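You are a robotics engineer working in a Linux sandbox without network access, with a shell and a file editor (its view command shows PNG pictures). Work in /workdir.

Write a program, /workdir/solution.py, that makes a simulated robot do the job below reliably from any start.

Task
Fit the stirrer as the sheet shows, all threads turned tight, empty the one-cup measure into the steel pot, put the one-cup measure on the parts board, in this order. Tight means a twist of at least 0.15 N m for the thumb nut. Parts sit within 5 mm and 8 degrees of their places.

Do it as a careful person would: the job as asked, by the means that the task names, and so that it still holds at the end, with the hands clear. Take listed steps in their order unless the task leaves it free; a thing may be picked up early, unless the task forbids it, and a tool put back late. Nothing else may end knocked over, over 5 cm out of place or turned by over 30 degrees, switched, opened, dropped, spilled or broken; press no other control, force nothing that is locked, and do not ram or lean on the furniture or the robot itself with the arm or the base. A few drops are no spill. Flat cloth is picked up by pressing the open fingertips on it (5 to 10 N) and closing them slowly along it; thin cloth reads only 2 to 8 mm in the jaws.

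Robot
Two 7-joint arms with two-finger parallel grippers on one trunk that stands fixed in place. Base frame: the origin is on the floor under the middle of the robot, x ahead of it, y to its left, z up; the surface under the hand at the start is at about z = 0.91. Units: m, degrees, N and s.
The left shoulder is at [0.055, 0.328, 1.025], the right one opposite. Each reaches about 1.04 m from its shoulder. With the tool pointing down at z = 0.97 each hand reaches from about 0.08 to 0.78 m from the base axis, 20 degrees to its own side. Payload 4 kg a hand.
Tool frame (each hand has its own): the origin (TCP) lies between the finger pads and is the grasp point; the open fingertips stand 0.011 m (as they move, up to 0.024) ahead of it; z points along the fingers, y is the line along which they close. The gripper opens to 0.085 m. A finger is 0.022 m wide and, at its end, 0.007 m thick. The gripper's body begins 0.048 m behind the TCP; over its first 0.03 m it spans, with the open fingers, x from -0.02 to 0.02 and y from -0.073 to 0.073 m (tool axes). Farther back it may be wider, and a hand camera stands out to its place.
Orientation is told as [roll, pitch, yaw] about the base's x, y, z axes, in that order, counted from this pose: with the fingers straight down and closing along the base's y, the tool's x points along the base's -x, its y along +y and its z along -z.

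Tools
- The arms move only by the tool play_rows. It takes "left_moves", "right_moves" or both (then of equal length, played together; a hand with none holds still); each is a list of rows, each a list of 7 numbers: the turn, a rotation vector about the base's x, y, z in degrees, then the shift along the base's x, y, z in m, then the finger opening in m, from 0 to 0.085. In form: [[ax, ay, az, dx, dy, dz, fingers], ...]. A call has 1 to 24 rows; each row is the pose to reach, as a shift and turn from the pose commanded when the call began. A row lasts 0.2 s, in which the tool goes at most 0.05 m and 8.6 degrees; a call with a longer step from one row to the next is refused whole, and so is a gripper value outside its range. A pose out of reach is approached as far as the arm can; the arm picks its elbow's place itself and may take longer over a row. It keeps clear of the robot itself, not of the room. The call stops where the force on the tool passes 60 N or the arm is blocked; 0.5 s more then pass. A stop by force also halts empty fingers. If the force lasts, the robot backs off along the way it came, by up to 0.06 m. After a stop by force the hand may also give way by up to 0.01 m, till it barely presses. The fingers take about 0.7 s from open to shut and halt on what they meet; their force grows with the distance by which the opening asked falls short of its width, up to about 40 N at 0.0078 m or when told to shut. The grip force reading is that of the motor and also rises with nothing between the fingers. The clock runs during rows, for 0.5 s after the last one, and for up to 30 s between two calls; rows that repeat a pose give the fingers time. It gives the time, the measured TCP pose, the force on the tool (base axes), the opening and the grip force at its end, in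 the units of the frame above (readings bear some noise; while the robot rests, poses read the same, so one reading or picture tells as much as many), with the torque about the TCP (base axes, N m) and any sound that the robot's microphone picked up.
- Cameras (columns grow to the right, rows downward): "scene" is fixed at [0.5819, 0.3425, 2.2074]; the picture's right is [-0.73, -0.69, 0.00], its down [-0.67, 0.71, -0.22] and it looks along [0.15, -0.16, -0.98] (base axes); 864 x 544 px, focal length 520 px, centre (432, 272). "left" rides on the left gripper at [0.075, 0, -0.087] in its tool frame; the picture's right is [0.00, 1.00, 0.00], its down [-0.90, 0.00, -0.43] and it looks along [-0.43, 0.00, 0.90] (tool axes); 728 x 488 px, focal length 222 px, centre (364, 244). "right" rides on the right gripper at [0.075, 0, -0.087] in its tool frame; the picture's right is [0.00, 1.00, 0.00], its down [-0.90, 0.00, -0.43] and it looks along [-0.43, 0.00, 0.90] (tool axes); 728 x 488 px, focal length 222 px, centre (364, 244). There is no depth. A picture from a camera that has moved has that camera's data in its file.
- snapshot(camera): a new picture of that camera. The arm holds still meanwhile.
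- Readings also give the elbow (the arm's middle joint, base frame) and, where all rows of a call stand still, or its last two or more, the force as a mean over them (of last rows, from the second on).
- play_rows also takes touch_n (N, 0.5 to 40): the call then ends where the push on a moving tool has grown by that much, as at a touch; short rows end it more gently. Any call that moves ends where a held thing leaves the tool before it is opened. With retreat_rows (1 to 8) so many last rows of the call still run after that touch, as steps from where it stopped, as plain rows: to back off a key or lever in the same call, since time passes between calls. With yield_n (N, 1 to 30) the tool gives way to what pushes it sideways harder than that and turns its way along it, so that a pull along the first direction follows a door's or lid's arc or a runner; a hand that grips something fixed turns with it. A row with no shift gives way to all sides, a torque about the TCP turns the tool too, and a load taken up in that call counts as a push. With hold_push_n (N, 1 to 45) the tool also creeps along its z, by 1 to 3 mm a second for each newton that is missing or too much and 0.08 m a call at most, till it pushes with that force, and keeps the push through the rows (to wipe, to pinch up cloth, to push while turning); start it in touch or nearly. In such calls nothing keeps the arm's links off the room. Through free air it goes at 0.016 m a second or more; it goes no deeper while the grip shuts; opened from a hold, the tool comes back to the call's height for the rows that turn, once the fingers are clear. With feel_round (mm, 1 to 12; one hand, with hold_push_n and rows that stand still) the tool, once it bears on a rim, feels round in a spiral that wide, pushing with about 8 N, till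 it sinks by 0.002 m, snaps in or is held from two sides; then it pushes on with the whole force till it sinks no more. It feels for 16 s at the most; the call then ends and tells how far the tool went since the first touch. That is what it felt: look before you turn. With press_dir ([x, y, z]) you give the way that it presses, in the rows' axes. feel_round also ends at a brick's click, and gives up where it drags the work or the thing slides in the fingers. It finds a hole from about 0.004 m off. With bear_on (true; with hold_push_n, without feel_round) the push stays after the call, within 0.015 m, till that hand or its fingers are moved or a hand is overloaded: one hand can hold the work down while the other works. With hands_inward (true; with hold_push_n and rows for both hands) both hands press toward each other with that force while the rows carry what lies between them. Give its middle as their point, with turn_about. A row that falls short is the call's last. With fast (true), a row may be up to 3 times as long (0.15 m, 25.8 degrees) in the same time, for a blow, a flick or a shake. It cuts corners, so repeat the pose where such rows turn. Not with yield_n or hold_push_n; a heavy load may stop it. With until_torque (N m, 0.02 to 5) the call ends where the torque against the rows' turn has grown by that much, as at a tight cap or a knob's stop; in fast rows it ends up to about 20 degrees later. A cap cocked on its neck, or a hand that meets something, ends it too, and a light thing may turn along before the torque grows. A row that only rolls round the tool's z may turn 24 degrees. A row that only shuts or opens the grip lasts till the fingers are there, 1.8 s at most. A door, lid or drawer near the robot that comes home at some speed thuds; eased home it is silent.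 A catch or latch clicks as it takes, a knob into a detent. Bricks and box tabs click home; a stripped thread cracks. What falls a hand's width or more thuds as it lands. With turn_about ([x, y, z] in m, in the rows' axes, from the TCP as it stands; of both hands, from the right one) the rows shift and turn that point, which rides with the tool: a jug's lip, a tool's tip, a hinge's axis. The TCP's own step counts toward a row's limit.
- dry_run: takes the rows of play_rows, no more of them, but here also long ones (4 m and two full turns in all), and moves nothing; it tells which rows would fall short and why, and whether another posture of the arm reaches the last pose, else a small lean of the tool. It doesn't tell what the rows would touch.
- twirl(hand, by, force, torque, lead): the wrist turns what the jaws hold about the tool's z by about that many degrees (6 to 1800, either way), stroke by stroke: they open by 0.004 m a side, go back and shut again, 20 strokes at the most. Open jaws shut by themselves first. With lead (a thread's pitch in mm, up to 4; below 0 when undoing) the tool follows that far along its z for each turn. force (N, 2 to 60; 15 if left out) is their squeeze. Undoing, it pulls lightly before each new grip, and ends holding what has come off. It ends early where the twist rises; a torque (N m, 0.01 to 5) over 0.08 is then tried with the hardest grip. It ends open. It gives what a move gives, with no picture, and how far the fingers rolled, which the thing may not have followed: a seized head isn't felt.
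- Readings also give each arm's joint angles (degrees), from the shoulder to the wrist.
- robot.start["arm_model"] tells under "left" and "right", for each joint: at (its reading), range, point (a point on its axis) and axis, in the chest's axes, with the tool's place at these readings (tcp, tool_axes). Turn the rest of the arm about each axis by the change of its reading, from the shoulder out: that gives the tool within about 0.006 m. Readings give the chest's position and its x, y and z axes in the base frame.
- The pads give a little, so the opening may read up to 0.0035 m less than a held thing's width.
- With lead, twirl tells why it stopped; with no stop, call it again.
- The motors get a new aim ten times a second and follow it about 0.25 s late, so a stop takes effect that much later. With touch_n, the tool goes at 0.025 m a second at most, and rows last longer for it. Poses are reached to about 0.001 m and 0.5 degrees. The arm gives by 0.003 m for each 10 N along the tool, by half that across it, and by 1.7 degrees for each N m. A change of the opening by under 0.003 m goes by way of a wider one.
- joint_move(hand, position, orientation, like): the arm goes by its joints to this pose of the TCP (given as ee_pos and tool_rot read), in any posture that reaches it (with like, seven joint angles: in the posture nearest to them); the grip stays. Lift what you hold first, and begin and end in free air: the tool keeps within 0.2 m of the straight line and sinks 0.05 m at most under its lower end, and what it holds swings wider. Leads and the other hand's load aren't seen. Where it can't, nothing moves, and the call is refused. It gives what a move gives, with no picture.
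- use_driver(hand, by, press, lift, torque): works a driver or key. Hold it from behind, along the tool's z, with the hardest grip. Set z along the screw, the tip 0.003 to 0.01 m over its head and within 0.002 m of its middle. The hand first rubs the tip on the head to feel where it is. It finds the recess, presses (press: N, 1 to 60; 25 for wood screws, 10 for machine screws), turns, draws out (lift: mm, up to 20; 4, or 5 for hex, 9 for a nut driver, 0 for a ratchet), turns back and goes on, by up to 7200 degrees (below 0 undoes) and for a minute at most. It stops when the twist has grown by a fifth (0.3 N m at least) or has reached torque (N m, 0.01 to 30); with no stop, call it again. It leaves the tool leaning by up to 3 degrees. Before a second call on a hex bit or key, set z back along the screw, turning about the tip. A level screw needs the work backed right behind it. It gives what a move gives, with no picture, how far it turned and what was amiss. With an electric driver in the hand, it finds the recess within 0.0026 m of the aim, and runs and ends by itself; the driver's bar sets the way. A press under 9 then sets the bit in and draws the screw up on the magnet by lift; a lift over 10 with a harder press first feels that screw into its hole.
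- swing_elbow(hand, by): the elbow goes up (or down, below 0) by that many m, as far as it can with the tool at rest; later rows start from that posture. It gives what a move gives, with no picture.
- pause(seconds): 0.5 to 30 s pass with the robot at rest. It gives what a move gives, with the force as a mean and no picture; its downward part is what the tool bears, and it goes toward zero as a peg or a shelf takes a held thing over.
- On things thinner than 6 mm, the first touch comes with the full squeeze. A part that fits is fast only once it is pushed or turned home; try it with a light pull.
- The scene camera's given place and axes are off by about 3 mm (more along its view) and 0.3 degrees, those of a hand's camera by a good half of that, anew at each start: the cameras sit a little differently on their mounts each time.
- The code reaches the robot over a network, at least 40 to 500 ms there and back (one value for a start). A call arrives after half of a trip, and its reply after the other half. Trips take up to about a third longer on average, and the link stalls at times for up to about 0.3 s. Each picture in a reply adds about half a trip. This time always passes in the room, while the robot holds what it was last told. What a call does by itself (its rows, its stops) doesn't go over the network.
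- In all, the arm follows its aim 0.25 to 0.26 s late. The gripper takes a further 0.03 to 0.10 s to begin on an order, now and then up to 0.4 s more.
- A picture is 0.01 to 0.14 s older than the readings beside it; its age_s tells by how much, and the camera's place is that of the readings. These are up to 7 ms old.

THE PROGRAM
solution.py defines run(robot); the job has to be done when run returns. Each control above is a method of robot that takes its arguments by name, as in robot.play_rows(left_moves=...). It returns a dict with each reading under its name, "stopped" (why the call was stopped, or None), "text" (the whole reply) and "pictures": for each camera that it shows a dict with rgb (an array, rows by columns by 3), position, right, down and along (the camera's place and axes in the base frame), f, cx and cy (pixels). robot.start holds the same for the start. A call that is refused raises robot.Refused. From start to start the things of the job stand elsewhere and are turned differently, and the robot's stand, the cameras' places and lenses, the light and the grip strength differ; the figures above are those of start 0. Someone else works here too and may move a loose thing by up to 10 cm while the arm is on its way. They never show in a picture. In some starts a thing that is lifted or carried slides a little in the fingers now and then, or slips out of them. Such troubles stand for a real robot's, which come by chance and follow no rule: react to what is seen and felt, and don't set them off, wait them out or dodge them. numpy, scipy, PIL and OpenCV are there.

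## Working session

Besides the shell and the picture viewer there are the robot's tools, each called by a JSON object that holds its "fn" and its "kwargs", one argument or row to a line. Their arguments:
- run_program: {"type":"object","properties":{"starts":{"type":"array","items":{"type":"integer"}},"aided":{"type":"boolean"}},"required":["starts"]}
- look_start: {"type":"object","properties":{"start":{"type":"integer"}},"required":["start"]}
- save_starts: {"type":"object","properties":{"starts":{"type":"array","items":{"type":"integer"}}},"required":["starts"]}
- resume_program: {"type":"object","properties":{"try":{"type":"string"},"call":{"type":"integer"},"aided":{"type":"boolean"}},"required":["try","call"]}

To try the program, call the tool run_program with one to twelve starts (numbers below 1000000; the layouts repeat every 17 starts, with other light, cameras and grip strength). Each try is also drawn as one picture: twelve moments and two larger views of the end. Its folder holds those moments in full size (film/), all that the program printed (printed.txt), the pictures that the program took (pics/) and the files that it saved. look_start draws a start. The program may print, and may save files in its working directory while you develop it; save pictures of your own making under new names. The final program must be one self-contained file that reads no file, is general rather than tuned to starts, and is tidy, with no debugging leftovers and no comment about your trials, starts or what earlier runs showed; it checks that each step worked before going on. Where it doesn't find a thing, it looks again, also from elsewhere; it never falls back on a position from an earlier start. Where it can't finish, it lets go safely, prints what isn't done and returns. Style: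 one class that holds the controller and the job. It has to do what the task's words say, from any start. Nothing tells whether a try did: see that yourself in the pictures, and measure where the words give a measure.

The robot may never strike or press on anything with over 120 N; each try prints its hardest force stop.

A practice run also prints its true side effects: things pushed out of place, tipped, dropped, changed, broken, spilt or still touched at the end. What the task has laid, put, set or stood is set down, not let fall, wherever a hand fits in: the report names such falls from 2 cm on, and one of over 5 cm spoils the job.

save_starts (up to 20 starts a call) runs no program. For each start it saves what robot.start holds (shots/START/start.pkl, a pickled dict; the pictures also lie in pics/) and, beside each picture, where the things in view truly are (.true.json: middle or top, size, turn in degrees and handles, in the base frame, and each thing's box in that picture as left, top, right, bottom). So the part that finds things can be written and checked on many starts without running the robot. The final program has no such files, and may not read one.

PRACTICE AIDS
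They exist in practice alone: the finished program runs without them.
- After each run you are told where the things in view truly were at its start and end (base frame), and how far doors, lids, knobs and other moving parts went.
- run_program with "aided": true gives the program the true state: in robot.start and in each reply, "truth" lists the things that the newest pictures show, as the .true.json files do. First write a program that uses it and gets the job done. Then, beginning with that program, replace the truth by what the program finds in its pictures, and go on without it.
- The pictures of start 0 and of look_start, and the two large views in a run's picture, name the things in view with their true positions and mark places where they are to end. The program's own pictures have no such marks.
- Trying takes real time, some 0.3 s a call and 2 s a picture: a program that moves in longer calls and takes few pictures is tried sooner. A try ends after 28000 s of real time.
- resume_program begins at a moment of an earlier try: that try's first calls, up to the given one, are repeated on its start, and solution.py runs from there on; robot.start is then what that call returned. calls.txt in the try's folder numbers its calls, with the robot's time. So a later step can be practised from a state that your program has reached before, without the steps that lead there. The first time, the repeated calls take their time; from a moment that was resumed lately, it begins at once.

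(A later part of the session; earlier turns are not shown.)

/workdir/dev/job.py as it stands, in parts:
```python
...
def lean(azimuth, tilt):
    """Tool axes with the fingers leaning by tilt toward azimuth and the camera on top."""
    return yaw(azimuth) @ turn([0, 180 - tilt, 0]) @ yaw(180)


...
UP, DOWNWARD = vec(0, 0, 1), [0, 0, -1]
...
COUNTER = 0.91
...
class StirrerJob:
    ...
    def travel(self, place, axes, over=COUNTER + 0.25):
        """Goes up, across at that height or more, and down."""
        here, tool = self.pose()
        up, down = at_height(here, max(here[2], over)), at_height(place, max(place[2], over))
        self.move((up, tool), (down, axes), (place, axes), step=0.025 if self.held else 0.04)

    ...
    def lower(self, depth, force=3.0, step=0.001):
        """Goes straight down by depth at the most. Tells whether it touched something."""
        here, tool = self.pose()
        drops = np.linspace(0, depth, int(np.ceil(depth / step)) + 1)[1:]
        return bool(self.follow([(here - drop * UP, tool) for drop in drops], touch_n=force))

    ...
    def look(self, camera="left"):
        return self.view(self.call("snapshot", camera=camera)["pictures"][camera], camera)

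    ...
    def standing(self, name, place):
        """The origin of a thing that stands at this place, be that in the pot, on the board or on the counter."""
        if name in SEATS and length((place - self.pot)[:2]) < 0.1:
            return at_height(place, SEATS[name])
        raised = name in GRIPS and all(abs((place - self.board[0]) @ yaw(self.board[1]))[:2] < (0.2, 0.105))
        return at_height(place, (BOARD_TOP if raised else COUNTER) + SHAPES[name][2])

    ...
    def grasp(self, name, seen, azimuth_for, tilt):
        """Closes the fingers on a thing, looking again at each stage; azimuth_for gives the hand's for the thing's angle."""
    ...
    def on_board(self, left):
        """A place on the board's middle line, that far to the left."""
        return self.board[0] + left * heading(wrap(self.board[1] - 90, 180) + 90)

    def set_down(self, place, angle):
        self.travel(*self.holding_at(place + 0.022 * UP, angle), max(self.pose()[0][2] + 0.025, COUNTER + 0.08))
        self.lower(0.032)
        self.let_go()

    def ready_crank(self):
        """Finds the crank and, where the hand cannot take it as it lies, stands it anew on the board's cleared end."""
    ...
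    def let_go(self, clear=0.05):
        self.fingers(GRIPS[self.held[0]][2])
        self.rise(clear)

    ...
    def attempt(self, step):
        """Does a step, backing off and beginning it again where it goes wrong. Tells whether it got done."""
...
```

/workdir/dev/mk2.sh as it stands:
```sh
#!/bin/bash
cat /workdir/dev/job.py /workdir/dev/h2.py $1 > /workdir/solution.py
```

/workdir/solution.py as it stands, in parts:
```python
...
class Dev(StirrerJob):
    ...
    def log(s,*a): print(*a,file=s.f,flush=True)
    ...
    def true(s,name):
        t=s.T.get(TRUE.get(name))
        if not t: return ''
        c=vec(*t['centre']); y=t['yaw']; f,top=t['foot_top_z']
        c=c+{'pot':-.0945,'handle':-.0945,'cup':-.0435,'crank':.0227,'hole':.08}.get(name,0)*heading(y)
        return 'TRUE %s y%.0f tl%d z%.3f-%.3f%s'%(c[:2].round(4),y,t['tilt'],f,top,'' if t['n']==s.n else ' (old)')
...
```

```bash
cd /workdir/dev; sed -n 720,1100p job.py
```

```text
        self.change_posture("left", *LEFT_HOME, LEFT_POSTURE)
        self.pot = at_height(self.seek("pot", vec(0.7, 0.2, 0), 0.3)[0], RIM)
        self.move(self.above_pot(COUNTER + 0.29))
        for hand in ("left", "right"):
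            self.calibrate(hand)
        view = self.look()
        self.check_pot(view)
        if not self.find_handle(view):
            raise RuntimeError("the pot's handle is not to be seen")
        self.board = self.seek("board", vec(0.48, -0.1, 0), 0.25)
        self.front = self.board[0][0] - 0.13

    def fit_paddle(self):
        if self.shaft is None:
            self.bring_paddle()
        self.find_shaft("shaft", SHAFT_TOP + 0.04)

    def bring_paddle(self):
        azimuth = self.outward(self.pot)
        tilt = self.tilt_for(at_height(self.pot, RIM + 0.15), azimuth)
        self.pick("paddle", lambda angle: np.clip(azimuth - wrap(self.handle - angle, 90), -70, 10), tilt)

        def over_pot():
            return self.holding_at(at_height(self.pot, RIM + 0.045), self.angle_for(azimuth, self.handle, 90))

        self.hover(over_pot, RIM + 0.15, extra=placed(SHAPES["shaft"][0], (SHAFT_TOP - POT_FLOOR) * UP, np.eye(3)))
        self.move(over_pot())
        self.lower(RIM + 0.03 - POT_FLOOR, 5.0, 0.005) or self.lower(0.025)
        if abs(self.held_place()[2] - POT_FLOOR) > 0.008:
            raise RuntimeError("the paddle did not reach the pot's floor")
        self.let_go(0.07)
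        self.shaft = at_height(self.pot, SHAFT_TOP)

    def fit_bridge(self):
        if self.retries and not self.held:
            self.find_shaft("shaft", SHAFT_TOP + 0.04)
        azimuth = wrap(self.handle + 90, 180)
        self.pick("bridge", lambda angle: wrap(angle + 50, 180) - 50, self.tilt_for(at_height(self.pot, RIM + 0.1), azimuth))

        def above(z):
            return self.holding_at(at_height(self.shaft, z), self.angle_for(azimuth, self.handle + 90, 180))

        self.hover(lambda: above(RIM + 0.085), RIM + 0.1, extra=ring(0.0076, n=16), spin=(1, 1, 2))
        self.settle(*above(STUD_TOP + 0.015), self.held[1])
        self.lower(0.05)
        if BRIDGE_TOP + 0.005 < self.held_place()[2] < STUD_TOP + 0.003:
            self.follow([self.pose()] * 8, feel_round=3, hold_push_n=10, press_dir=DOWNWARD)
        if abs(self.held_place()[2] - BRIDGE_TOP) > 0.005:
            raise RuntimeError("the bridge did not go down over the shaft")
        self.let_go()

    def fit_crank(self):
        if not self.held:
            self.hex = self.handle + wrap(self.hex_angle(self.find_shaft("shaft", SHAFT_TOP + 0.04)) - self.handle, 60)
            self.note("hex", self.shaft, yaw(self.hex), 0, 0)

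        def knob(z):
            return at_height(self.shaft + CRANK_ARM * heading(self.hex), z)

        self.pick("crank", lambda angle: angle + 90, self.tilt_for(knob(RIM + 0.11), self.hex + 90))
        self.hover(lambda: self.holding_at(knob(RIM + 0.07), self.hex), RIM + 0.11, spin=(2, 2, 2))
        self.feed(knob(CRANK_TOP), self.hex, vec(-CRANK_ARM, 0, 0), 0.022, 0.0035, 0.0008)
        self.let_go(0.035)

    def nut_pose(self, azimuth, top=NUT_TOP):
        return self.grip_pose("nut", at_height(self.shaft, top + 0.0015), 0.0, lean(azimuth, self.stroke_range()[0]))

    def stroke_range(self):
        """The tool's tilt and the azimuths between which the hand turns the nut."""
        middle = self.outward(self.shaft)
        return self.tilt_for(at_height(self.shaft, NUT_TOP + 0.02), middle + 36), middle + 36, middle - 36

    def turned(self, by, rate):
        """Poses that turn the tool about the shaft."""
        here, tool = self.pose()
        return [(self.shaft + yaw(a) @ (here - self.shaft), yaw(a) @ tool)
                for a in np.linspace(0, by, int(np.ceil(abs(by) / rate)) + 1)[1:]]

    def start_nut(self):
        if not self.held:
            self.find_shaft("stud", STUD_TOP + 0.055)
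        tilt, first, last = self.stroke_range()
        self.pick("nut", lambda _: -70 + 20 * self.retries, tilt)
        aside, gripped = 0.05 * heading(self.handle + 180), self.held[1]
        self.hover(lambda: self.holding_at(at_height(self.shaft + aside, STUD_TOP + 0.06), self.angle_for(first)),
                   RIM + 0.11, spin=(0, 0, 0))
        if self.retries < 2 and length((self.held[1] - gripped)[::2]) > 0.0012:
            raise RuntimeError("the nut has slid in the fingers")
        self.move(self.holding_at(at_height(self.shaft, STUD_TOP + 0.05), self.angle_for(first)))
        self.feed(at_height(self.shaft, NUT_TOP + 0.006), self.angle_for(first), np.zeros(3), 0.009, 0.002, 0.0012)
        self.follow([self.pose()] * 3 + self.turned(last - first, 8.0), hold_push_n=8, press_dir=DOWNWARD)
        self.release_nut()
        self.rise(0.04)

    def grip_nut(self, azimuth, top):
        """Comes to the nut, from above if not beside it already. Tells how hard the jaws can push it down without sliding."""
        place, tool = self.nut_pose(azimuth, top)
        self.opening["left"] = 0.036
        self.move(*[(place + 0.03 * UP, tool)] * (length(self.pose()[0] - place) > 0.025), (place, tool))
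        self.close_on("nut")
        return float(np.clip(0.45 * self.now["left_finger_force"], 10.5, 15))

    def release_nut(self):
        if self.now["left_ft_force"][2] > 4:
            self.press(1)
        self.fingers(0.036)

    def run_nut_down(self):
        """Turns the nut stroke by stroke, pressing the paddle on to the pot's floor so that it does not turn along."""
        self.align_stirrer(20)
        _, first, last = self.stroke_range()
        self.grip_nut(first, NUT_TOP + 0.001)
        for _ in range(45):
            poses = [self.pose()] * 2 + self.turned(last - first, 8.2)
            poses += [(*poses[-1], 0.036)] + [self.nut_pose(a) for a in np.linspace(last, first, 11)[1:]]
            if self.follow(poses, until_torque=0.13, hold_push_n=11, press_dir=DOWNWARD):
                return self.release_nut()
            self.close_on("nut")
        raise RuntimeError("the nut does not come to its seat")

    def centre_crank(self):
        """The nut has dragged the crank to the end of its play: eases the nut and nudges the knob back with an open finger."""
        _, first, last = self.stroke_range()
        push = self.grip_nut(last, NUT_TOP + 0.003)
        self.follow([self.pose()] * 5 + self.turned(first - last, 5.0), hold_push_n=push, press_dir=DOWNWARD)
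        self.release_nut()
        self.rise(0.05)
        angle = self.find_stirrer()
        goal = angle + CRANK_PLAY
        for _ in range(3):
            knob, miss = at_height(self.shaft + CRANK_ARM * heading(angle), CRANK_TOP), wrap(goal - angle)
            place, tool = self.grip_pose("crank", knob, angle, lean(angle + 25, self.tilt_for(knob + 0.08 * UP, angle + 25)))
            self.opening["left"] = 0.036
            self.move((place + 0.03 * UP, tool), (place, tool))
            nudge = self.turned(miss + 8.5 * np.sign(miss), 1.5)
            self.follow(nudge + nudge[-1:] + nudge[::-2][:3])
            self.rise(0.04)
            angle = self.find_stirrer()
            if abs(wrap(goal - angle)) < 3.5:
                break

    def tighten_nut(self):
        """Twists the nut about as hard as the paddle, pressed on to the pot's floor, can hold against."""
        for more in (0.08, 0.05, 0.02, 0.0):
            self.run_nut_down()
            push = self.grip_nut(self.stroke_range()[1], NUT_TOP + 0.003)
            twist = max(0.02 * push + more, 0.22)
            poses = [self.pose()] * 6 + self.turned(-45, 2.5)
            tight = self.follow(poses, until_torque=twist, hold_push_n=push, press_dir=DOWNWARD)
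            self.note("twist %s" % tight, vec(push, twist, 0), np.eye(3), 0, 0)
            self.release_nut()
            self.rise(0.05)
            if tight:
                return
        raise RuntimeError("the nut does not get tight")

    def find_stirrer(self):
        """Looks down on the stirrer, notes where its shaft is and tells which way the crank points."""
        view = self.look_into_pot()
        knob = self.red_knob(view, at_height(self.shaft, CRANK_TOP), 0.06, 0.031)
        if knob is None:
            raise RuntimeError("the crank is not to be seen")
        angle = bearing(knob - self.shaft)
        knob = at_height(self.shaft + CRANK_ARM * heading(angle), CRANK_TOP)
        knob, axes, share = self.fit(view, SHAPES["crank"][0], knob, yaw(angle), vec(0.003, 0.003, 0), vec(0, 0, 3))
        self.note("crank", knob, axes, 0, share)
        self.shaft = at_height(knob - CRANK_ARM * axes[:, 0], SHAFT_TOP)
        self.note("shaft", self.shaft, axes, 0, share)
        return bearing(axes[:, 0])

    def align_stirrer(self, within=2.5):
        """Turns and slides the whole stirrer by its nut till it stands as the sheet shows."""
        for _ in range(4):
            twist, shift = wrap(self.handle - self.find_stirrer()), at_height(self.pot - self.shaft, 0)
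            if abs(twist) < within and length(shift) < 0.0008 * within:
                return
            twist = np.clip(twist, -60, 60)
            self.grip_nut(self.outward(self.shaft) - twist / 2, NUT_TOP + 0.002)
            poses = self.turned(twist, 3.0) + self.turned(twist, 3.0)[-1:] * 3
            self.follow([(p + shift * (k + 1) / len(poses), a) for k, (p, a) in enumerate(poses)])
            self.shaft = self.shaft + shift
            self.release_nut()
            self.rise(0.04)
        raise RuntimeError("the stirrer does not stay in the middle of the pot")

    def thermometer_is_in(self):
        """Finds the bridge's small hole and tells whether the thermometer's dial stands over it."""
        guess = at_height(self.shaft + HOLE_SPACING * heading(wrap(self.handle + 90, 180)), BRIDGE_TOP)
        place = at_height(guess, RIM + 0.095)
        azimuth = self.outward(place)
        self.opening["left"] = OPEN
        self.travel(place, lean(azimuth, self.tilt_for(place, azimuth)), RIM + 0.1)
        view = self.look()
        seen = self.find("bridge", view, at_height(self.shaft, BRIDGE_TOP), 0.012, 0.0, 0.3)
        if not seen:
            raise RuntimeError("the bridge is not to be seen")
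        guess = seen[0] + HOLE_SPACING * heading(wrap(seen[1], 180))
        self.hole, axes, share = self.fit(view, ring(0.0027, n=16), guess, np.eye(3), vec(0.0005, 0.0005, 0), 0.0, (2, 1.5))
        self.note("hole", self.hole, axes, length(self.hole - guess) * 1e3, share)
        dial = self.find("thermometer", view, at_height(guess, DIAL_TOP), 0.006, 0.002, 0.6)
        return bool(dial) and length((dial[0] - guess)[:2]) < 0.006 and dial[0][2] < DIAL_TOP + 0.006

    def measure_stem(self):
        """Shows the thermometer to the right camera from two sides and finds where its tip is."""
        station, tilt = vec(0.55, -0.05, COUNTER + 0.29), np.degrees(np.arccos(-self.held[2][2, 2]))
        self.travel(station, lean(0, tilt), station[2])
        self.measure_held(self.look(), spin=(0, 0, 0), sink=0.003)
        self.move((station + vec(-0.02, -0.15, -0.05), lean(50, 58)), hand="right")
        directions, offsets = [], []
        for azimuth in (0, -70):
            self.move((station, lean(azimuth, tilt)))
            view, (here, tool) = self.look("right"), self.pose()
            top, down = here + tool @ self.held[1], -tool @ self.held[2][:, 2]
            side = np.cross(top - view["at"], down)
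            side /= length(side)
            depth, across = np.arange(0.03, STEM - 0.004, 0.001), np.arange(-0.035, 0.035, 0.0002)
            rgb, _ = self.sample(view, top + depth[:, None, None] * down + across[:, None] * side)
            left, right = (rgb - np.roll(rgb, k, 1) for k in (14, -14))
            ridge = np.minimum(np.sqrt(np.maximum((left * right).mean(2), 0)) - 0.25 * abs(left - right).mean(2), 30)
            rows, share = np.arange(len(depth)), depth / STEM
            score, tip = max((ridge[rows, np.searchsorted(across, a + (b - a) * share - 0.0001)].mean(), b)
                             for a in np.arange(-0.001, 0.0011, 0.0005) for b in np.arange(-0.03, 0.03, 0.0001))
            self.note("stem", top + STEM * down + tip * side, tool, score, tip * 1e3)
            if score < 8:
                self.move(RIGHT_PARK, hand="right")
                raise RuntimeError("the thermometer's stem is not to be made out")
            directions.append(self.held[2].T @ tool.T @ side)
            offsets.append(tip)
        self.move(RIGHT_PARK, hand="right")
        x, y = np.linalg.solve(np.array(directions)[:, :2], offsets)
        self.held = *self.held[:2], self.held[2] @ turn(np.degrees([y / STEM, -x / STEM, 0]))

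    def fit_thermometer(self):
        if not self.held and self.thermometer_is_in():
            return
        azimuth = self.outward(self.hole) - 5
        tilt = self.tilt_for(at_height(self.hole, BRIDGE_TOP + STEM + 0.03), azimuth, 46)
        self.pick("thermometer", lambda _: -55 + 15 * self.retries, tilt, 0.08)
        self.measure_stem()
        angle = self.angle_for(azimuth)
        beside = at_height(self.hole + 0.2 * heading(self.handle + 225), BRIDGE_TOP + STEM + 0.06)
        self.travel(*self.holding_at(beside, angle), beside[2])
        self.move(self.holding_at(self.hole + (STEM + 0.02) * UP, angle))
        self.feed(self.hole + (STEM - 0.008) * UP, angle, -STEM * UP, 0.013, 0.002, 0.0015)
        self.lower(self.held_place()[2] - DIAL_TOP - 0.008, 4.0, 0.005) or self.lower(0.018)
        if self.held_place()[2] > DIAL_TOP + 0.015:
            raise RuntimeError("the thermometer did not go all the way in")
        self.let_go(0.06)
        if not self.thermometer_is_in():
            raise RuntimeError("the thermometer is not to be seen in its place")

    def take_cup(self):
        """Grips the cup's handle from its end, having turned the cup on the spot if the arm cannot come from there."""
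        if self.held:
            return
        seen = self.seek("cup", self.cup, 0.25)
        for _ in range(3):
            place, angle = seen
            fitting = [a for a in range(-90, 61, 5)
                       if self.stretch(*self.grip_pose("cup", place, a + 180, lean(a, 55))) > SHORTEST]
            twist = min((wrap(a + 180 - angle) for a in fitting), key=abs)
            if abs(twist) < 8:
                self.grasp("cup", seen, lambda angle: angle + 180, 55)
                return self.rise(0.02)
            azimuth = wrap(angle + twist / 2, 180) - twist / 2
            place, angle = self.grasp("cup", seen, lambda angle: azimuth + wrap(angle - azimuth, 180), 0)
            steps = np.linspace(0, twist, int(abs(twist) / 5) + 2)[1:]
            self.follow([self.holding_at(place, angle + a) for a in steps])
            self.let_go(0.07)
            seen = place, angle + twist
        raise RuntimeError("the cup's handle cannot be reached")

    def pouring(self, roll):
        """The tool's pose that has the cup's lip just over the open half of the pot."""
        _, offset, turned = self.held
        side = 90 + wrap(self.handle + 90, 180)
        level = np.clip(np.degrees(np.arccos(-turned[2, 2])), 50, 80)
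        tool = lean(side - 81, np.interp(roll, [0, 90, 160], [level, max(level, 72), 85])) @ yaw(roll)
        axis = tool @ turned[:, 2]
        low = -UP - 0.15 * max(1 - roll / 60, 0) * heading(side)
        low -= axis * (axis @ low)
        lip = at_height(self.pot + 0.072 * heading(side), RIM + np.interp(roll, [0, 50, 75], [0.08, 0.044, 0.024]))
        return lip - CUP_RADIUS * low / length(low) - tool @ offset, tool

    def graininess(self, view):
        """How much fine contrast the inside of the held cup shows."""
        _, offset, turned = self.held
        inside = view["tcp"] + (offset + self.grid(vec(-0.006, 0, -0.018), 16, 0.001) @ turned.T) @ view["tool"].T
        light = np.log(self.sample(view, inside)[0].mean(2) + 10)
        return float(np.median(abs(light - cv2.GaussianBlur(light, None, 2.5))))

    def empty_cup(self):
        self.take_cup()
        self.hover(lambda: (self.pouring(0)[0] + 0.04 * UP, self.pouring(0)[1]), RIM + 0.12, **CUP_PLAY)
        self.move(self.pouring(0))
        self.follow([self.pouring(roll) for roll in np.r_[np.arange(5, 60, 5), np.arange(60, 146, 2), [145] * 4]])
        self.follow([self.pouring(roll) for roll in np.linspace(145, 0, 23)[1:]])
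        self.rise(0.02)
        view = self.look()
        self.measure_held(view, **CUP_PLAY)
        self.note("grain", np.zeros(3), np.eye(3), 100 * self.graininess(view), 0)
        if self.graininess(view) > 0.05:
            raise RuntimeError("the cup is not empty yet")

    def put_cup(self):
        """Brings the cup down beside the pot, levels it on the counter and carries it low to the board."""
        self.take_cup()
        (here, tool), angle = self.pose(), bearing(self.on_board(0.05) - self.board[0]) + 15
        beside, level = self.pot + 0.23 * heading(175), lean(angle + 180, 55)
        self.move((at_height(here, max(here[2], RIM + 0.09)), tool), (at_height(beside, RIM + 0.095), lean(20, 45)),
                  (at_height(beside, COUNTER + 0.16), lean(-20, 25)), (at_height(beside, COUNTER + 0.115), level))
        self.lower(0.05, 4.0, 0.005) or self.lower(0.03, 4.0)
        self.rise(0.022)
        here, _ = self.pose()
        self.find_board()
        place = self.cup = self.standing("cup", self.on_board(0.05))
        self.move((at_height(self.grip_pose("cup", place, angle, level)[0], here[2]), level))
        if not self.lower(0.035):
            raise RuntimeError("the cup does not stand on the board")
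        self.let_go()
        self.opening["left"] = OPEN
        self.move((self.pose()[0] + 0.1 * UP, lean(angle + 180, 35)))
        seen = self.find("cup", self.look(), place, 0.15) or self.seek("cup", place, 0.15)
        self.find_board()
        if length((seen[0] - self.board[0])[:2]) > 0.09:
            raise RuntimeError("the cup is not in the middle of the board")

    def find_board(self):
        """Finds the board again, with the scene camera if that shows it."""
        self.board = self.find("board", self.look("scene"), self.board[0], 0.15) or self.seek("board", self.board[0], 0.15)

    # ---------------------------------------------------------------- the job

    def attempt(self, step):
        """Does a step, backing off and beginning it again where it goes wrong. Tells whether it got done."""
        for self.retries in range(4):
            try:
                if self.retries:
                    self.retake()
                step()
                return True
            except (RuntimeError, self.robot.Refused) as trouble:
                print(f"Trouble: {trouble}.")
                self.back_off()
        return False

    def back_off(self):
        """Gets the hand clear and, if the arm has wound itself up, brings it back to its first posture."""
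        with suppress(RuntimeError, self.robot.Refused):
            if not self.held:
                self.fingers(min(max(self.now["left_gripper_width"] + 0.015, 0.036), OPEN))
            self.rise(0.04)
        if not self.held and max(abs(vec(*self.now["left_joint angles"]) - LEFT_POSTURE)[:6]) > 110:
            with suppress(RuntimeError, self.robot.Refused):
                self.rise(max(LEFT_HOME[0][2] - self.pose()[0][2], 0.01))
            if self.pose()[0][2] > RIM + 0.12:
                with suppress(self.robot.Refused):
                    self.change_posture("left", *LEFT_HOME, LEFT_POSTURE)

    def run(self):
        steps = [(self.prepare, "find the pot and the parts board"), (self.fit_paddle, "stand the paddle in the pot"),
                 (self.fit_bridge, "lay the bridge over the shaft"), (self.fit_crank, "put the crank on"),
                 (self.start_nut, "start the thumb nut"), (self.run_nut_down, "run the nut down"),
                 (self.centre_crank, "set the crank square on the shaft"),
                 (self.tighten_nut, "tighten the nut"), (self.align_stirrer, "centre the stirrer"),
                 (self.fit_thermometer, "put the thermometer in"), (self.empty_cup, "empty the measure into the pot"),
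                 (self.put_cup, "put the measure on the parts board")]
        while steps and self.attempt(steps[0][0]):
            steps.pop(0)
        if self.held:
            self.attempt(self.put_back)
        print("Not done: " + "; ".join(words for _, words in steps) + "." if steps else "Done.")


def run(robot):
    StirrerJob(robot).run()
```

```bash
cd /workdir/dev; cat h2.py; cat x5.py; cat lg.sh; cat ed.py
```

```text
import pickle, json, traceback
np.set_printoptions(precision=4,suppress=True,linewidth=250)
TRUE={'pot':'steel pot','board':'parts board','paddle':'stirring paddle','shaft':'stirring paddle','hex':'stirring paddle','stud':'stirring paddle','bridge':'stirrer bridge','hole':'stirrer bridge','crank':'crank arm','nut':'thumb nut','thermometer':'milk thermometer','stem':'milk thermometer','cup':'one-cup measure','handle':'steel pot'}
class Dev(StirrerJob):
    def __init__(s,robot):
        s.f=open('log.txt','w'); s.n=0; s.T={}; s.k=0
        super().__init__(robot); s.upd(robot.start)
    def upd(s,o):
        for t in o.get('truth',[]):
            if 'centre' in t: s.T[t['name']]=dict(t,n=s.n)
    def log(s,*a): print(*a,file=s.f,flush=True)
    def state(s): return {k:v for k,v in s.__dict__.items() if k not in('robot','now','f','T','lastpic')}
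    def call(s,name,**k):
        if s.now['t']>s.LIMIT: raise KeyError('dev time limit')
        o=super().call(name,**k); s.n+=1; s.upd(o)
        h='right' if ('right_moves' in k and 'left_moves' not in k) or k.get('hand')=='right' else 'left'
        if name=='pause': pass
        elif name not in('snapshot','dry_run'):
            extra=[l for l in o['text'].split('\n') if not l.startswith(('left_','right_','chest','t:','left joints','right joints'))]
            p,R=s.pose(h); import inspect
            who='<'.join(f.function for f in inspect.stack()[2:6] if f.function not in('run','<module>','attempt','wrapped','_run_code','run_path','_run_module_code'))
            s.log(' #%d'%s.n,who,h[0] if h=='right' else '','t%.0f'%o['t'],p,'az%.1f tl%.1f'%(azimuth_of(R),np.degrees(np.arccos(-R[2,2]))),'F',o[h+'_ft_force'],'T',o[h+'_wrist_torque'][2],'w',o[h+'_gripper_width'],*(['J',np.round(o[h+'_joint angles']).astype(int)] if 'cup' in who or name=='joint_move' else []),*[e.replace("(left hand): ","").replace("the force on the tool changed by as much as was asked; the commanded pose now lies on the row's line, as far along as the tool got","TOUCH").replace("the torque grew by the amount asked; the commanded pose is now the measured one","TORQUE")[:260] for e in extra])
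        else: s.lastpic=o
        return o
    def look(s,camera='left'):
        v=super().look(camera); o=s.lastpic; s.k+=1; name='p%03d'%s.n
        d={k:x for k,x in {**s.now,**o}.items() if k!='pictures'}; d['pic']=o['pictures'][camera]; d['camera']=camera; d['state']=s.state()
        pickle.dump(d,open(name+'.pkl','wb')); s.log(' #%d'%s.n,'PIC',camera); return v
    CHEAT=False
    def find(s,name,view,around,reach,*a,**k):
        r=super().find(name,view,around,reach,*a,**k)
        if r is None and s.CHEAT and TRUE[name] in s.T and reach!=0.008:
            t=s.T[TRUE[name]]; y=t['yaw']; c=vec(*t['centre'])+{'pot':-.0945,'cup':-.0435,'crank':.0227}.get(name,0)*heading(y)
            s.log('!! MISSED',name); print('MISSED',name,s.n); return at_height(c,around[2]),y
        return r
    SPY=False; LIMIT=1100
    def spy(s,tag):
        if not s.T: return 0
        s.call('snapshot',camera='left'); n,c,p=[s.T[k]['yaw'] for k in('thumb nut','crank arm','stirring paddle')]
        s.log('   SPY',tag,'nut-paddle %d crank-paddle %d paddle %d'%(wrap(n-p),wrap(c-p,60),p)); return wrap(c-p,60)
    def run_nut_down(s):
        s.spy('before run down'); super().run_nut_down(); s.spy('seated')

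    def true(s,name):
        t=s.T.get(TRUE.get(name))
        if not t: return ''
        c=vec(*t['centre']); y=t['yaw']; f,top=t['foot_top_z']
        c=c+{'pot':-.0945,'handle':-.0945,'cup':-.0435,'crank':.0227,'hole':.08}.get(name,0)*heading(y)
        return 'TRUE %s y%.0f tl%d z%.3f-%.3f%s'%(c[:2].round(4),y,t['tilt'],f,top,'' if t['n']==s.n else ' (old)')
    def note(s,name,place,axes,score,share):
        s.log('   >',name,place,'y%.1f tl%.1f'%(bearing(axes[:,0]),np.degrees(np.arccos(np.clip(axes[2,2],-1,1)))),'sc%.2f sh%.2f'%(score,share),s.true(name.split()[-1]))
for _n in 'prepare fit_paddle fit_bridge fit_crank start_nut centre_crank tighten_nut align_stirrer fit_thermometer empty_cup put_cup'.split():
    def _w(n):
        def wrapped(s,*a):
            if a: return getattr(StirrerJob,n)(s,*a)
            s.log('==',n,'from call',s.n); pickle.dump(s.state(),open('state_%s_%d.pkl'%(n,s.n),'wb'))
            try: return getattr(StirrerJob,n)(s)
            except Exception as e:
                s.log('!!',n,repr(e)); raise
            finally: s.log('   truth:',*['\n      '+k+' '+s.true(k) for k in('pot','paddle','bridge','crank','nut','thermometer','cup') if s.T and n in('tighten_nut','align_stirrer','put_cup')])
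        return wrapped
    setattr(Dev,_n,_w(_n))
STEPS='prepare fit_paddle fit_bridge fit_crank start_nut centre_crank tighten_nut align_stirrer fit_thermometer empty_cup put_cup'.split()
RESUME=None
def run(robot):
    s=Dev(robot)
    try:
        if RESUME is None: s.run()
        else:
            s.__dict__.update(pickle.loads(RESUME[1]))
            for n in STEPS[STEPS.index(RESUME[0]):]:
                if not s.attempt(getattr(s,n)) or n==RESUME[2]: break
    except (RuntimeError,KeyError) as e:
        print('FAILED',repr(e))

def run(robot):
    s=Dev(robot)
    try:
        for n in ('prepare','fit_paddle','empty_cup','put_cup'):
            if not s.attempt(getattr(s,n)): break
        s.log('END',s.now['left_joint angles'])
        s.back_off(); s.log('END',s.now['left_joint angles'])
    except (RuntimeError,KeyError) as e: print('FAILED',repr(e))
#!/bin/bash
# lg.sh run from-regex to-regex : compact log
sed -n "/$2/,/${3:-ZZZZ}/p" /workdir/runs/$1/log.txt | grep -v ' PIC ' | grep -v '^ #[0-9]* move<travel' | sed 's/<[a-z_<]* / /; s/  */ /g; s/\[ /[/g; s/ tl0.0//; s/ tl0 / /' | cut -c1-${4:-170}
import sys
class Ed:
    def __init__(s,f='job.py'): s.f='/workdir/dev/'+f; s.s=open(s.f).read()
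    def __call__(s,a,b,n=1):
        assert s.s.count(a)>=1,('missing',a)
        if n==1: assert s.s.count(a)==1,(s.s.count(a),a)
        s.s=s.s.replace(a,b)
    def method(s,name,new):
        import re
        m=re.search(r'(    @staticmethod\n)?    def %s\(.*?(?=\n    def |\n    @staticmethod|\n    # ------|\n\ndef )'%name,s.s,re.S); assert m,name
        s.s=s.s[:m.start()]+new.strip('\n')+'\n'+s.s[m.end():] if new else s.s[:m.start()]+s.s[m.end()+1:]
    def __enter__(s): return s
    def __exit__(s,t,*a):
        if t is None: open(s.f,'w').write(s.s); import ast; ast.parse(s.s)
```

```bash
cd /workdir/dev; cp job.py job_041.py; sed -i 's/if score < 8:/if score < 6:/' job.py
cat > x6.py <<'EOF'

def run(robot):
    s=Dev(robot)
    try:
        for n in ('prepare','fit_paddle','fit_bridge'):
            if not s.attempt(getattr(s,n)): return
        s.log('== LAY')
        seen=s.ready_crank()
        place=s.standing('crank',s.on_board(0.09))
        s.grasp('crank',seen,lambda a:a+20,20); s.set_down(place,-80)
        s.grasp('crank',(place,-80),lambda a:a,68)
        s.travel(place+0.06*UP,lean(-80,-14),COUNTER+0.08)
        s.lower(0.06); s.let_go()
        s.look(); s.log('== LAID',s.true('crank'))
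        s.attempt(s.fit_crank)
        s.look(); s.log('== END',s.true('crank'))
    except (RuntimeError,KeyError) as e: print('FAILED',repr(e))
EOF
./mk2.sh x6.py; python -c "import ast;ast.parse(open('/workdir/solution.py').read())"
```

```text
(no output)
```

{"fn": "run_program", "kwargs": {
  "starts": [216,217],
  "aided": true
}}

```text
start 216: the program ran to its end; ended at 336 s after 157 calls; force stops 0; side effects: none; picture: runs/042_start216/film.png
truly, at the start (base frame, m): stirring paddle middle [0.461, -0.002, 0.992], turned -43.0 degrees; stirrer bridge middle [0.536, -0.197, 0.934], turned -88.0 degrees; crank arm middle [0.413, -0.142, 0.94], turned -80.0 degrees; milk thermometer middle [0.441, -0.294, 0.98], turned -88.0 degrees; thumb nut middle [0.432, -0.223, 0.926], turned -88.0 degrees; one-cup measure middle [0.441, 0.224, 0.936], turned -10.0 degrees; steel pot middle [0.761, 0.116, 1.0], turned -64.0 degrees; parts board top [0.465, -0.127, 0.918], turned -88.0 degrees; parts board middle [0.465, -0.127, 0.939], turned -88.0 degrees; kitchen scale tare button middle [0.624, 0.43, 0.929], slid to -0.0 (shut 0.0, open 0.002); glass measuring jug middle [0.707, -0.273, 0.968], turned -78.0 degrees; top left drawer unit drawer middle [0.572, 0.272, 0.779], slid to 0.0 (shut 0.0, open 0.475); short wooden spoon middle [0.71, 0.362, 0.918], turned 0.0 degrees; kitchen scale middle [0.71, 0.485, 0.919], turned -90.0 degrees; black pot trivet middle [0.72, 0.2, 0.919], turned -90.0 degrees
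truly, at the end (base frame, m): stirring paddle middle [0.722, 0.201, 1.007], turned -62.0 degrees; stirrer bridge middle [0.722, 0.2, 1.046], turned 27.0 degrees; crank arm middle [0.484, -0.018, 0.951], turned -136.0 degrees; milk thermometer middle [0.441, -0.294, 0.98], turned -88.0 degrees; thumb nut middle [0.432, -0.223, 0.926], turned -88.0 degrees; one-cup measure middle [0.441, 0.224, 0.936], turned -10.0 degrees; steel pot middle [0.761, 0.116, 1.0], turned -64.0 degrees; parts board middle [0.465, -0.127, 0.939], turned -88.0 degrees; short whisk middle [0.82, -0.022, 0.937], turned 2.0 degrees; orange bottle cap middle [0.743, -0.677, 1.085], turned 178.0 degrees; glass milk bottle middle [0.799, -0.148, 1.036], turned -90.0 degrees; glass measuring jug middle [0.707, -0.273, 0.968], turned -78.0 degrees; small milk bottle middle [0.743, -0.677, 1.0], turned 178.0 degrees; orange bottle cap middle [0.79, -0.616, 1.085], turned -128.0 degrees; milk bottle cap middle [0.799, -0.148, 1.158], turned -90.0 degrees; lid middle [0.703, -0.935, 1.141], turned -152.0 degrees
truly, parts that move: kitchen scale tare button slides from 0 (shut) to 2 (open) mm: -0 at the start, -0 to -0 on the way, -0 at the end; top left drawer unit drawer slides from 0 (shut) to 475 (open) mm: 0 at the start, 0 to 0 on the way, 0 at the end; dial turns from 0 (shut) to 355 (open) degrees: 0 at the start, 0 to 0 on the way, 0 at the end
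Trouble: the left hand did not get where it should (out of reach).
Trouble: the left hand did not get where it should (out of reach).
Trouble: the fingers did not close properly on the fallen crank.
Trouble: the fallen crank does not stay in its place.

start 217: the program ran to its end; ended at 381 s after 176 calls; force stops 0; side effects: none; picture: runs/042_start217/film.png
truly, at the start (base frame, m): stirring paddle middle [0.458, 0.064, 0.992], turned -46.0 degrees; stirrer bridge middle [0.525, -0.134, 0.934], turned -91.0 degrees; crank arm middle [0.404, -0.073, 0.94], turned -83.0 degrees; milk thermometer middle [0.425, -0.227, 0.98], turned -91.0 degrees; thumb nut middle [0.42, -0.155, 0.926], turned -91.0 degrees; one-cup measure middle [0.5, 0.33, 0.936], turned 89.0 degrees; steel pot middle [0.761, 0.166, 1.0], turned -64.0 degrees; parts board top [0.456, -0.061, 0.918], turned -91.0 degrees; parts board middle [0.456, -0.061, 0.939], turned -91.0 degrees; kitchen scale tare button middle [0.624, 0.48, 0.929], slid to -0.0 (shut 0.0, open 0.002); glass measuring jug middle [0.707, -0.223, 0.968], turned -78.0 degrees; top left drawer unit drawer middle [0.572, 0.322, 0.779], slid to 0.0 (shut 0.0, open 0.475); black pot trivet middle [0.72, 0.25, 0.919], turned -90.0 degrees; short wooden spoon middle [0.71, 0.412, 0.918], turned 0.0 degrees; kitchen scale middle [0.71, 0.535, 0.919], turned -90.0 degrees
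truly, at the end (base frame, m): stirring paddle middle [0.723, 0.248, 1.007], turned -64.0 degrees; stirrer bridge middle [0.723, 0.247, 1.046], turned 26.0 degrees; crank arm middle [0.464, 0.04, 0.951], turned -118.0 degrees; milk thermometer middle [0.425, -0.227, 0.98], turned -91.0 degrees; thumb nut middle [0.42, -0.155, 0.926], turned -91.0 degrees; one-cup measure middle [0.5, 0.33, 0.936], turned 89.0 degrees; steel pot middle [0.761, 0.166, 1.0], turned -64.0 degrees; parts board top [0.456, -0.061, 0.918], turned -91.0 degrees; parts board middle [0.456, -0.061, 0.939], turned -91.0 degrees; orange bottle cap middle [0.743, -0.627, 1.085], turned 178.0 degrees; milk bottle cap middle [0.799, -0.098, 1.158], turned -90.0 degrees; lid middle [0.703, -0.885, 1.141], turned -152.0 degrees; small milk bottle middle [0.743, -0.627, 1.0], turned 178.0 degrees; glass milk bottle middle [0.799, -0.098, 1.036], turned -90.0 degrees; orange bottle cap middle [0.79, -0.566, 1.085], turned -128.0 degrees; short whisk middle [0.82, 0.028, 0.937], turned 2.0 degrees
truly, parts that move: kitchen scale tare button slides from 0 (shut) to 2 (open) mm: -0 at the start, -0 to -0 on the way, -0 at the end; top left drawer unit drawer slides from 0 (shut) to 475 (open) mm: 0 at the start, 0 to 0 on the way, 0 at the end; dial turns from 0 (shut) to 355 (open) degrees: 0 at the start, 0 to 0 on the way, 0 at the end
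Trouble: the left hand did not get where it should (out of reach).
Trouble: the fallen crank does not stay in its place.
Trouble: the fallen crank is not where it was.
Trouble: the fallen crank is not where it was.
```

```bash
cd /workdir/dev; sed -n '/== LAY/,$p' /workdir/runs/042_start216/log.txt | sed 's/  */ /g; s/\[ /[/g' | cut -c1-190 | head -90
```

```text
== LAY
 #53 move<travel<spot<ready_crank t132 [0.3664 -0.1272 1.2187] az-18.3 tl30.1 F [-0.2, 1.0, -0.6] T 0.02 w 0.0851
 #54 PIC left
 > crank [0.4181 -0.1649 0.926 ] y-80.8 tl0.0 sc0.84 sh1.00 TRUE [0.4169 -0.1644] y-80 tl0 z0.918-0.962
 #55 move<travel<grasp t136 [0.4164 -0.1632 1.0714] az-61.0 tl20.1 F [0.4, 0.3, 0.9] T -0.01 w 0.0851
 #56 PIC left
 > crank [0.4174 -0.1649 0.926 ] y-80.4 tl0.0 sc0.89 sh0.95 TRUE [0.4169 -0.1644] y-80 tl0 z0.918-0.962
 #57 move<grasp t137 [0.4161 -0.1626 1.0597] az-60.5 tl20.1 F [0.1, 0.4, -0.2] T 0.01 w 0.0452
 #58 grasp t142 [0.4152 -0.1631 0.9627] az-60.6 tl20.0 F [0.1, -1.0, 0.5] T 0.03 w 0.0452
 #59 PIC left
 > crank [0.4168 -0.1636 0.926 ] y-80.8 tl0.0 sc0.85 sh0.84 TRUE [0.4169 -0.1644] y-80 tl0 z0.918-0.962
 #60 move<grasp t143 [0.4161 -0.1602 0.9636] az-60.2 tl19.7 F [-0.1, 0.2, -0.3] T 0.03 w 0.0452
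 #61 fingers<close_on<grasp t145 [0.416 -0.1602 0.9639] az-60.2 tl19.7 F [-0.8, 1.7, -0.6] T 0.01 w 0.0235
 #62 move<travel<set_down t148 [0.4622 -0.0355 0.9858] az-59.7 tl19.7 F [0.0, 0.1, -1.2] T -0.04 w 0.0235
 #63 lower<set_down t154 [0.463 -0.0357 0.964 ] az-59.7 tl19.8 F [0.7, 0.9, 0.4] T 0.0 w 0.0235 stopped in row 24 TOUCH
 #64 fingers<let_go<set_down t155 [0.463 -0.0357 0.964 ] az-59.7 tl19.8 F [-0.7, -0.1, -0.1] T -0.01 w 0.0445
 #65 move<rise<let_go<set_down t157 [0.4629 -0.0347 1.0144] az-59.7 tl19.8 F [0.0, -0.1, 0.9] T -0.02 w 0.0445
 #66 move<travel<grasp t160 [0.462 -0.0331 1.0697] az-79.9 tl59.8 F [0.4, 0.9, 0.2] T -0.01 w 0.0445
 #67 PIC left
 > crank [0.4653 -0.0395 0.926 ] y-79.7 tl0.0 sc0.64 sh0.85 TRUE [0.4653 -0.0393] y-79 tl0 z0.918-0.962
 #68 move<grasp t162 [0.4639 -0.0326 1.0597] az-79.8 tl59.9 F [0.2, 0.0, -1.3] T 0.02 w 0.0445
 #69 grasp t167 [0.4644 -0.0329 0.9604] az-79.9 tl59.9 F [1.1, 0.3, 0.1] T -0.02 w 0.0445
 #70 PIC left
 > crank [0.4653 -0.0396 0.926 ] y-78.9 tl0.0 sc0.67 sh0.70 TRUE [0.4653 -0.0393] y-79 tl0 z0.918-0.962
 #71 move<grasp t168 [0.4646 -0.0327 0.9604] az-79.8 tl60.2 F [0.2, -0.3, 0.8] T -0.03 w 0.0445
 #72 fingers<close_on<grasp t169 [0.4642 -0.0328 0.9603] az-79.3 tl60.2 F [-0.1, 0.0, 0.9] T -0.01 w 0.0236
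 #73 move<travel t173 [0.4636 -0.0381 0.9862] az-80.2 tl13.8 F [0.1, -0.5, -0.1] T -0.01 w 0.0236
 #74 lower t179 [0.4634 -0.0377 0.9619] az-80.2 tl13.8 F [1.3, 0.3, -0.1] T 0.0 w 0.0236
 #75 lower t184 [0.4639 -0.0381 0.9438] az-80.2 tl13.8 F [-0.4, -0.4, 0.9] T 0.02 w 0.0236 stopped in row 21 TOUCH
 #76 fingers<let_go t185 [0.4639 -0.0381 0.9438] az-80.2 tl13.8 F [-0.2, -0.6, -0.5] T -0.02 w 0.0449
 #77 move<rise<let_go t187 [0.4626 -0.0382 0.9939] az-80.2 tl13.7 F [1.1, -0.1, 0.4] T -0.03 w 0.0449
 #78 PIC left
== LAID TRUE [0.4646 -0.0444] y-81 tl85 z0.915-0.987
== fit_crank from call 78
 #79 move<travel<find_shaft<fit_crank t190 [0.456 -0.0292 1.1187] az-80.1 tl13.4 F [-0.4, 1.0, 0.4] T 0.02 w 0.0846 left hand out of reach, approached as far as the arm can: row 5 (row 5: jo
 #80 move<travel<find_shaft<fit_crank t191 [0.4561 -0.0292 1.1188] az-80.1 tl13.4 F [1.1, 0.0, -0.3] T 0.01 w 0.0846
!! fit_crank RuntimeError('the left hand did not get where it should (out of reach)')
 truth:
 #81 fingers<back_off t191 [0.456 -0.0292 1.1188] az-80.1 tl13.4 F [-0.5, 0.4, -0.2] T -0.03 w 0.0846
 #82 move<rise<back_off t193 [0.451 -0.0237 1.129 ] az-80.2 tl12.9 F [-0.4, 0.3, 0.2] T 0.02 w 0.0846 left hand out of reach, approached as far as the arm can: row 3 (row 3: joint 6 at its e
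== fit_crank from call 82
 #83 move<travel<find_shaft<fit_crank t194 [0.4478 -0.0204 1.1381] az-80.2 tl12.5 F [-0.1, -0.6, -0.1] T -0.04 w 0.0846 left hand out of reach, approached as far as the arm can: row 1 (row 1
!! fit_crank RuntimeError('the left hand did not get where it should (out of reach)')
 truth:
 #84 fingers<back_off t194 [0.4479 -0.0204 1.1386] az-80.2 tl12.5 F [1.3, 0.0, -0.1] T 0.02 w 0.0846
 #85 move<rise<back_off t196 [0.4413 -0.0146 1.1532] az-80.7 tl11.8 F [-0.2, 0.9, -0.4] T -0.01 w 0.0846 left hand out of reach, approached as far as the arm can: row 3 (row 3: joint 6 at it
== fit_crank from call 85
 #86 move<travel<find_shaft<fit_crank t200 [0.7204 0.2004 1.1029] az-11.0 tl40.0 F [0.4, -0.4, -0.1] T 0.0 w 0.0846
 #87 PIC left
 > shaft [0.7222 0.2002 1.062 ] y0.0 tl0.0 sc0.82 sh0.88 TRUE [0.722 0.201] y-62 tl0 z0.933-1.081
 > hex [0.7222 0.2002 1.062 ] y-61.3 tl0.0 sc0.00 sh0.00 TRUE [0.722 0.201] y-62 tl0 z0.933-1.081
 #88 move<travel<spot<ready_crank t205 [0.367 -0.129 1.2191] az-18.3 tl30.1 F [-0.4, -0.4, 0.5] T 0.02 w 0.0846
 #89 PIC left
 > crank [0.4595 -0.0437 0.926 ] y-96.4 tl0.0 sc0.50 sh0.53 TRUE [0.4646 -0.0444] y-81 tl85 z0.915-0.987
 #90 move<travel<spot<ready_crank t207 [0.3659 -0.0294 1.2207] az-16.5 tl30.0 F [0.3, -0.7, -0.7] T 0.04 w 0.0846
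 #91 PIC left
 > crank [0.4608 -0.0419 0.926 ] y-97.3 tl0.0 sc0.51 sh0.52 TRUE [0.4646 -0.0444] y-81 tl85 z0.915-0.987
 #92 move<travel<spot<ready_crank t210 [0.3658 -0.228 1.2197] az-20.1 tl30.1 F [0.1, 0.0, -1.1] T 0.02 w 0.0846
 #93 PIC left
 > crank [0.4598 -0.053 0.926 ] y-95.2 tl0.0 sc0.56 sh0.43 TRUE [0.4646 -0.0444] y-81 tl85 z0.915-0.987
 #94 move<travel<spot<seek t213 [0.3665 -0.1288 1.2195] az-18.5 tl29.8 F [-0.2, 0.1, -0.5] T -0.02 w 0.0846
 #95 PIC left
 > fallen crank [0.4613 -0.023 0.93 ] y96.3 tl0.0 sc0.66 sh0.38 TRUE [0.4646 -0.0444] y-81 tl85 z0.915-0.987
 #96 move<travel<spot<seek t216 [0.368 -0.0284 1.2202] az-16.5 tl29.8 F [-0.7, 0.7, 0.3] T -0.02 w 0.0846
 #97 PIC left
 > fallen crank [0.4641 -0.0319 0.93 ] y-80.9 tl0.0 sc0.69 sh0.90 TRUE [0.4646 -0.0444] y-81 tl85 z0.915-0.987
 #98 move<travel<grasp<right_crank t220 [0.4645 -0.0378 1.0698] az-80.9 tl0.2 F [0.4, -0.5, -0.3] T -0.03 w 0.0846
 #99 PIC left
 > fallen crank [0.4635 -0.0327 0.93 ] y-80.9 tl0.0 sc0.70 sh0.88 TRUE [0.4646 -0.0444] y-81 tl85 z0.915-0.987
 #100 move<grasp<right_crank<ready_crank t222 [0.4645 -0.0392 1.0598] az-80.9 tl0.2 F [-0.4, -0.9, -0.3] T -0.01 w 0.0448
 #101 grasp<right_crank<ready_crank<pick t227 [0.4644 -0.0401 0.9484] az-80.9 tl0.3 F [-0.4, -0.3, -0.3] T -0.01 w 0.0448
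 #102 PIC left
 > fallen crank [0.4638 -0.0354 0.93 ] y-79.9 tl0.0 sc0.51 sh0.40 TRUE [0.4646 -0.0444] y-81 tl85 z0.915-0.987
 #103 move<grasp<right_crank<ready_crank t228 [0.4655 -0.0422 0.9473] az-80.9 tl0.4 F [0.8, -0.8, 0.4] T 0.02 w 0.0448
 #104 fingers<close_on<grasp<right_crank t229 [0.4654 -0.0422 0.9476] az-80.9 tl0.4 F [0.4, -0.6, 0.4] T -0.01 w 0.0235
 #105 move<travel<set_down<right_crank t232 [0.459 -0.0441 0.9706] az-122.2 tl0.1 F [-0.3, 1.1, -1.1] T -0.01 w 0.0235
 #106 lower<set_down<right_crank<ready_crank t238 [0.4602 -0.0438 0.9475] az-122.1 tl0.2 F [0.6, 0.4, 0.3] T -0.02 w 0.0235 stopped in row 24 TOUCH
 #107 fingers<let_go<set_down<right_crank t239 [0.4601 -0.0438 0.9474] az-122.1 tl0.2 F [-0.8, 0.6, -0.2] T 0.02 w 0.045
 #108 move<rise<let_go<set_down t241 [0.4603 -0.0445 0.9977] az-122.1 tl0.1 F [0.2, -1.0, 0.1] T -0.01 w 0.045
 #109 move<travel<grasp<right_crank t244 [0.4578 -0.046 1.0695] az-121.5 tl14.0 F [-0.4, 0.0, 0.8] T 0.04 w 0.045
 #110 PIC left
 > fallen crank [0.4622 -0.0421 0.9346] y-120.8 tl0.0 sc0.64 sh0.52 TRUE [0.4593 -0.0455] y-121 tl85 z0.915-0.987
 #111 move<grasp<right_crank<ready_crank t245 [0.4575 -0.0514 1.0607] az-120.6 tl14.1 F [1.1, -0.8, 0.2] T -0.06 w 0.045
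 #112 grasp<right_crank<ready_crank<pick t250 [0.4568 -0.0505 0.9507] az-120.6 tl14.0 F [0.2, 0.6, -0.2] T -0.02 w 0.045
 #113 PIC left
 > fallen crank [0.4618 -0.0433 0.9346] y-116.0 tl0.0 sc0.53 sh0.38 TRUE [0.4593 -0.0455] y-121 tl85 z0.915-0.987
 #114 move<grasp<right_crank<ready_crank t252 [0.4566 -0.0526 0.9522] az-121.1 tl13.9 F [0.5, 0.1, 0.9] T 0.02 w 0.045
 #115 fingers<close_on<grasp<right_crank t254 [0.4573 -0.052 0.9509] az-121.1 tl13.9 F [1.1, -0.1, 0.1] T -0.02 w 0.0 stopped in row 1 the held thing left the tool; the commanded pose is now
!! fit_crank RuntimeError('the fingers did not close properly on the fallen crank')
 truth:
```

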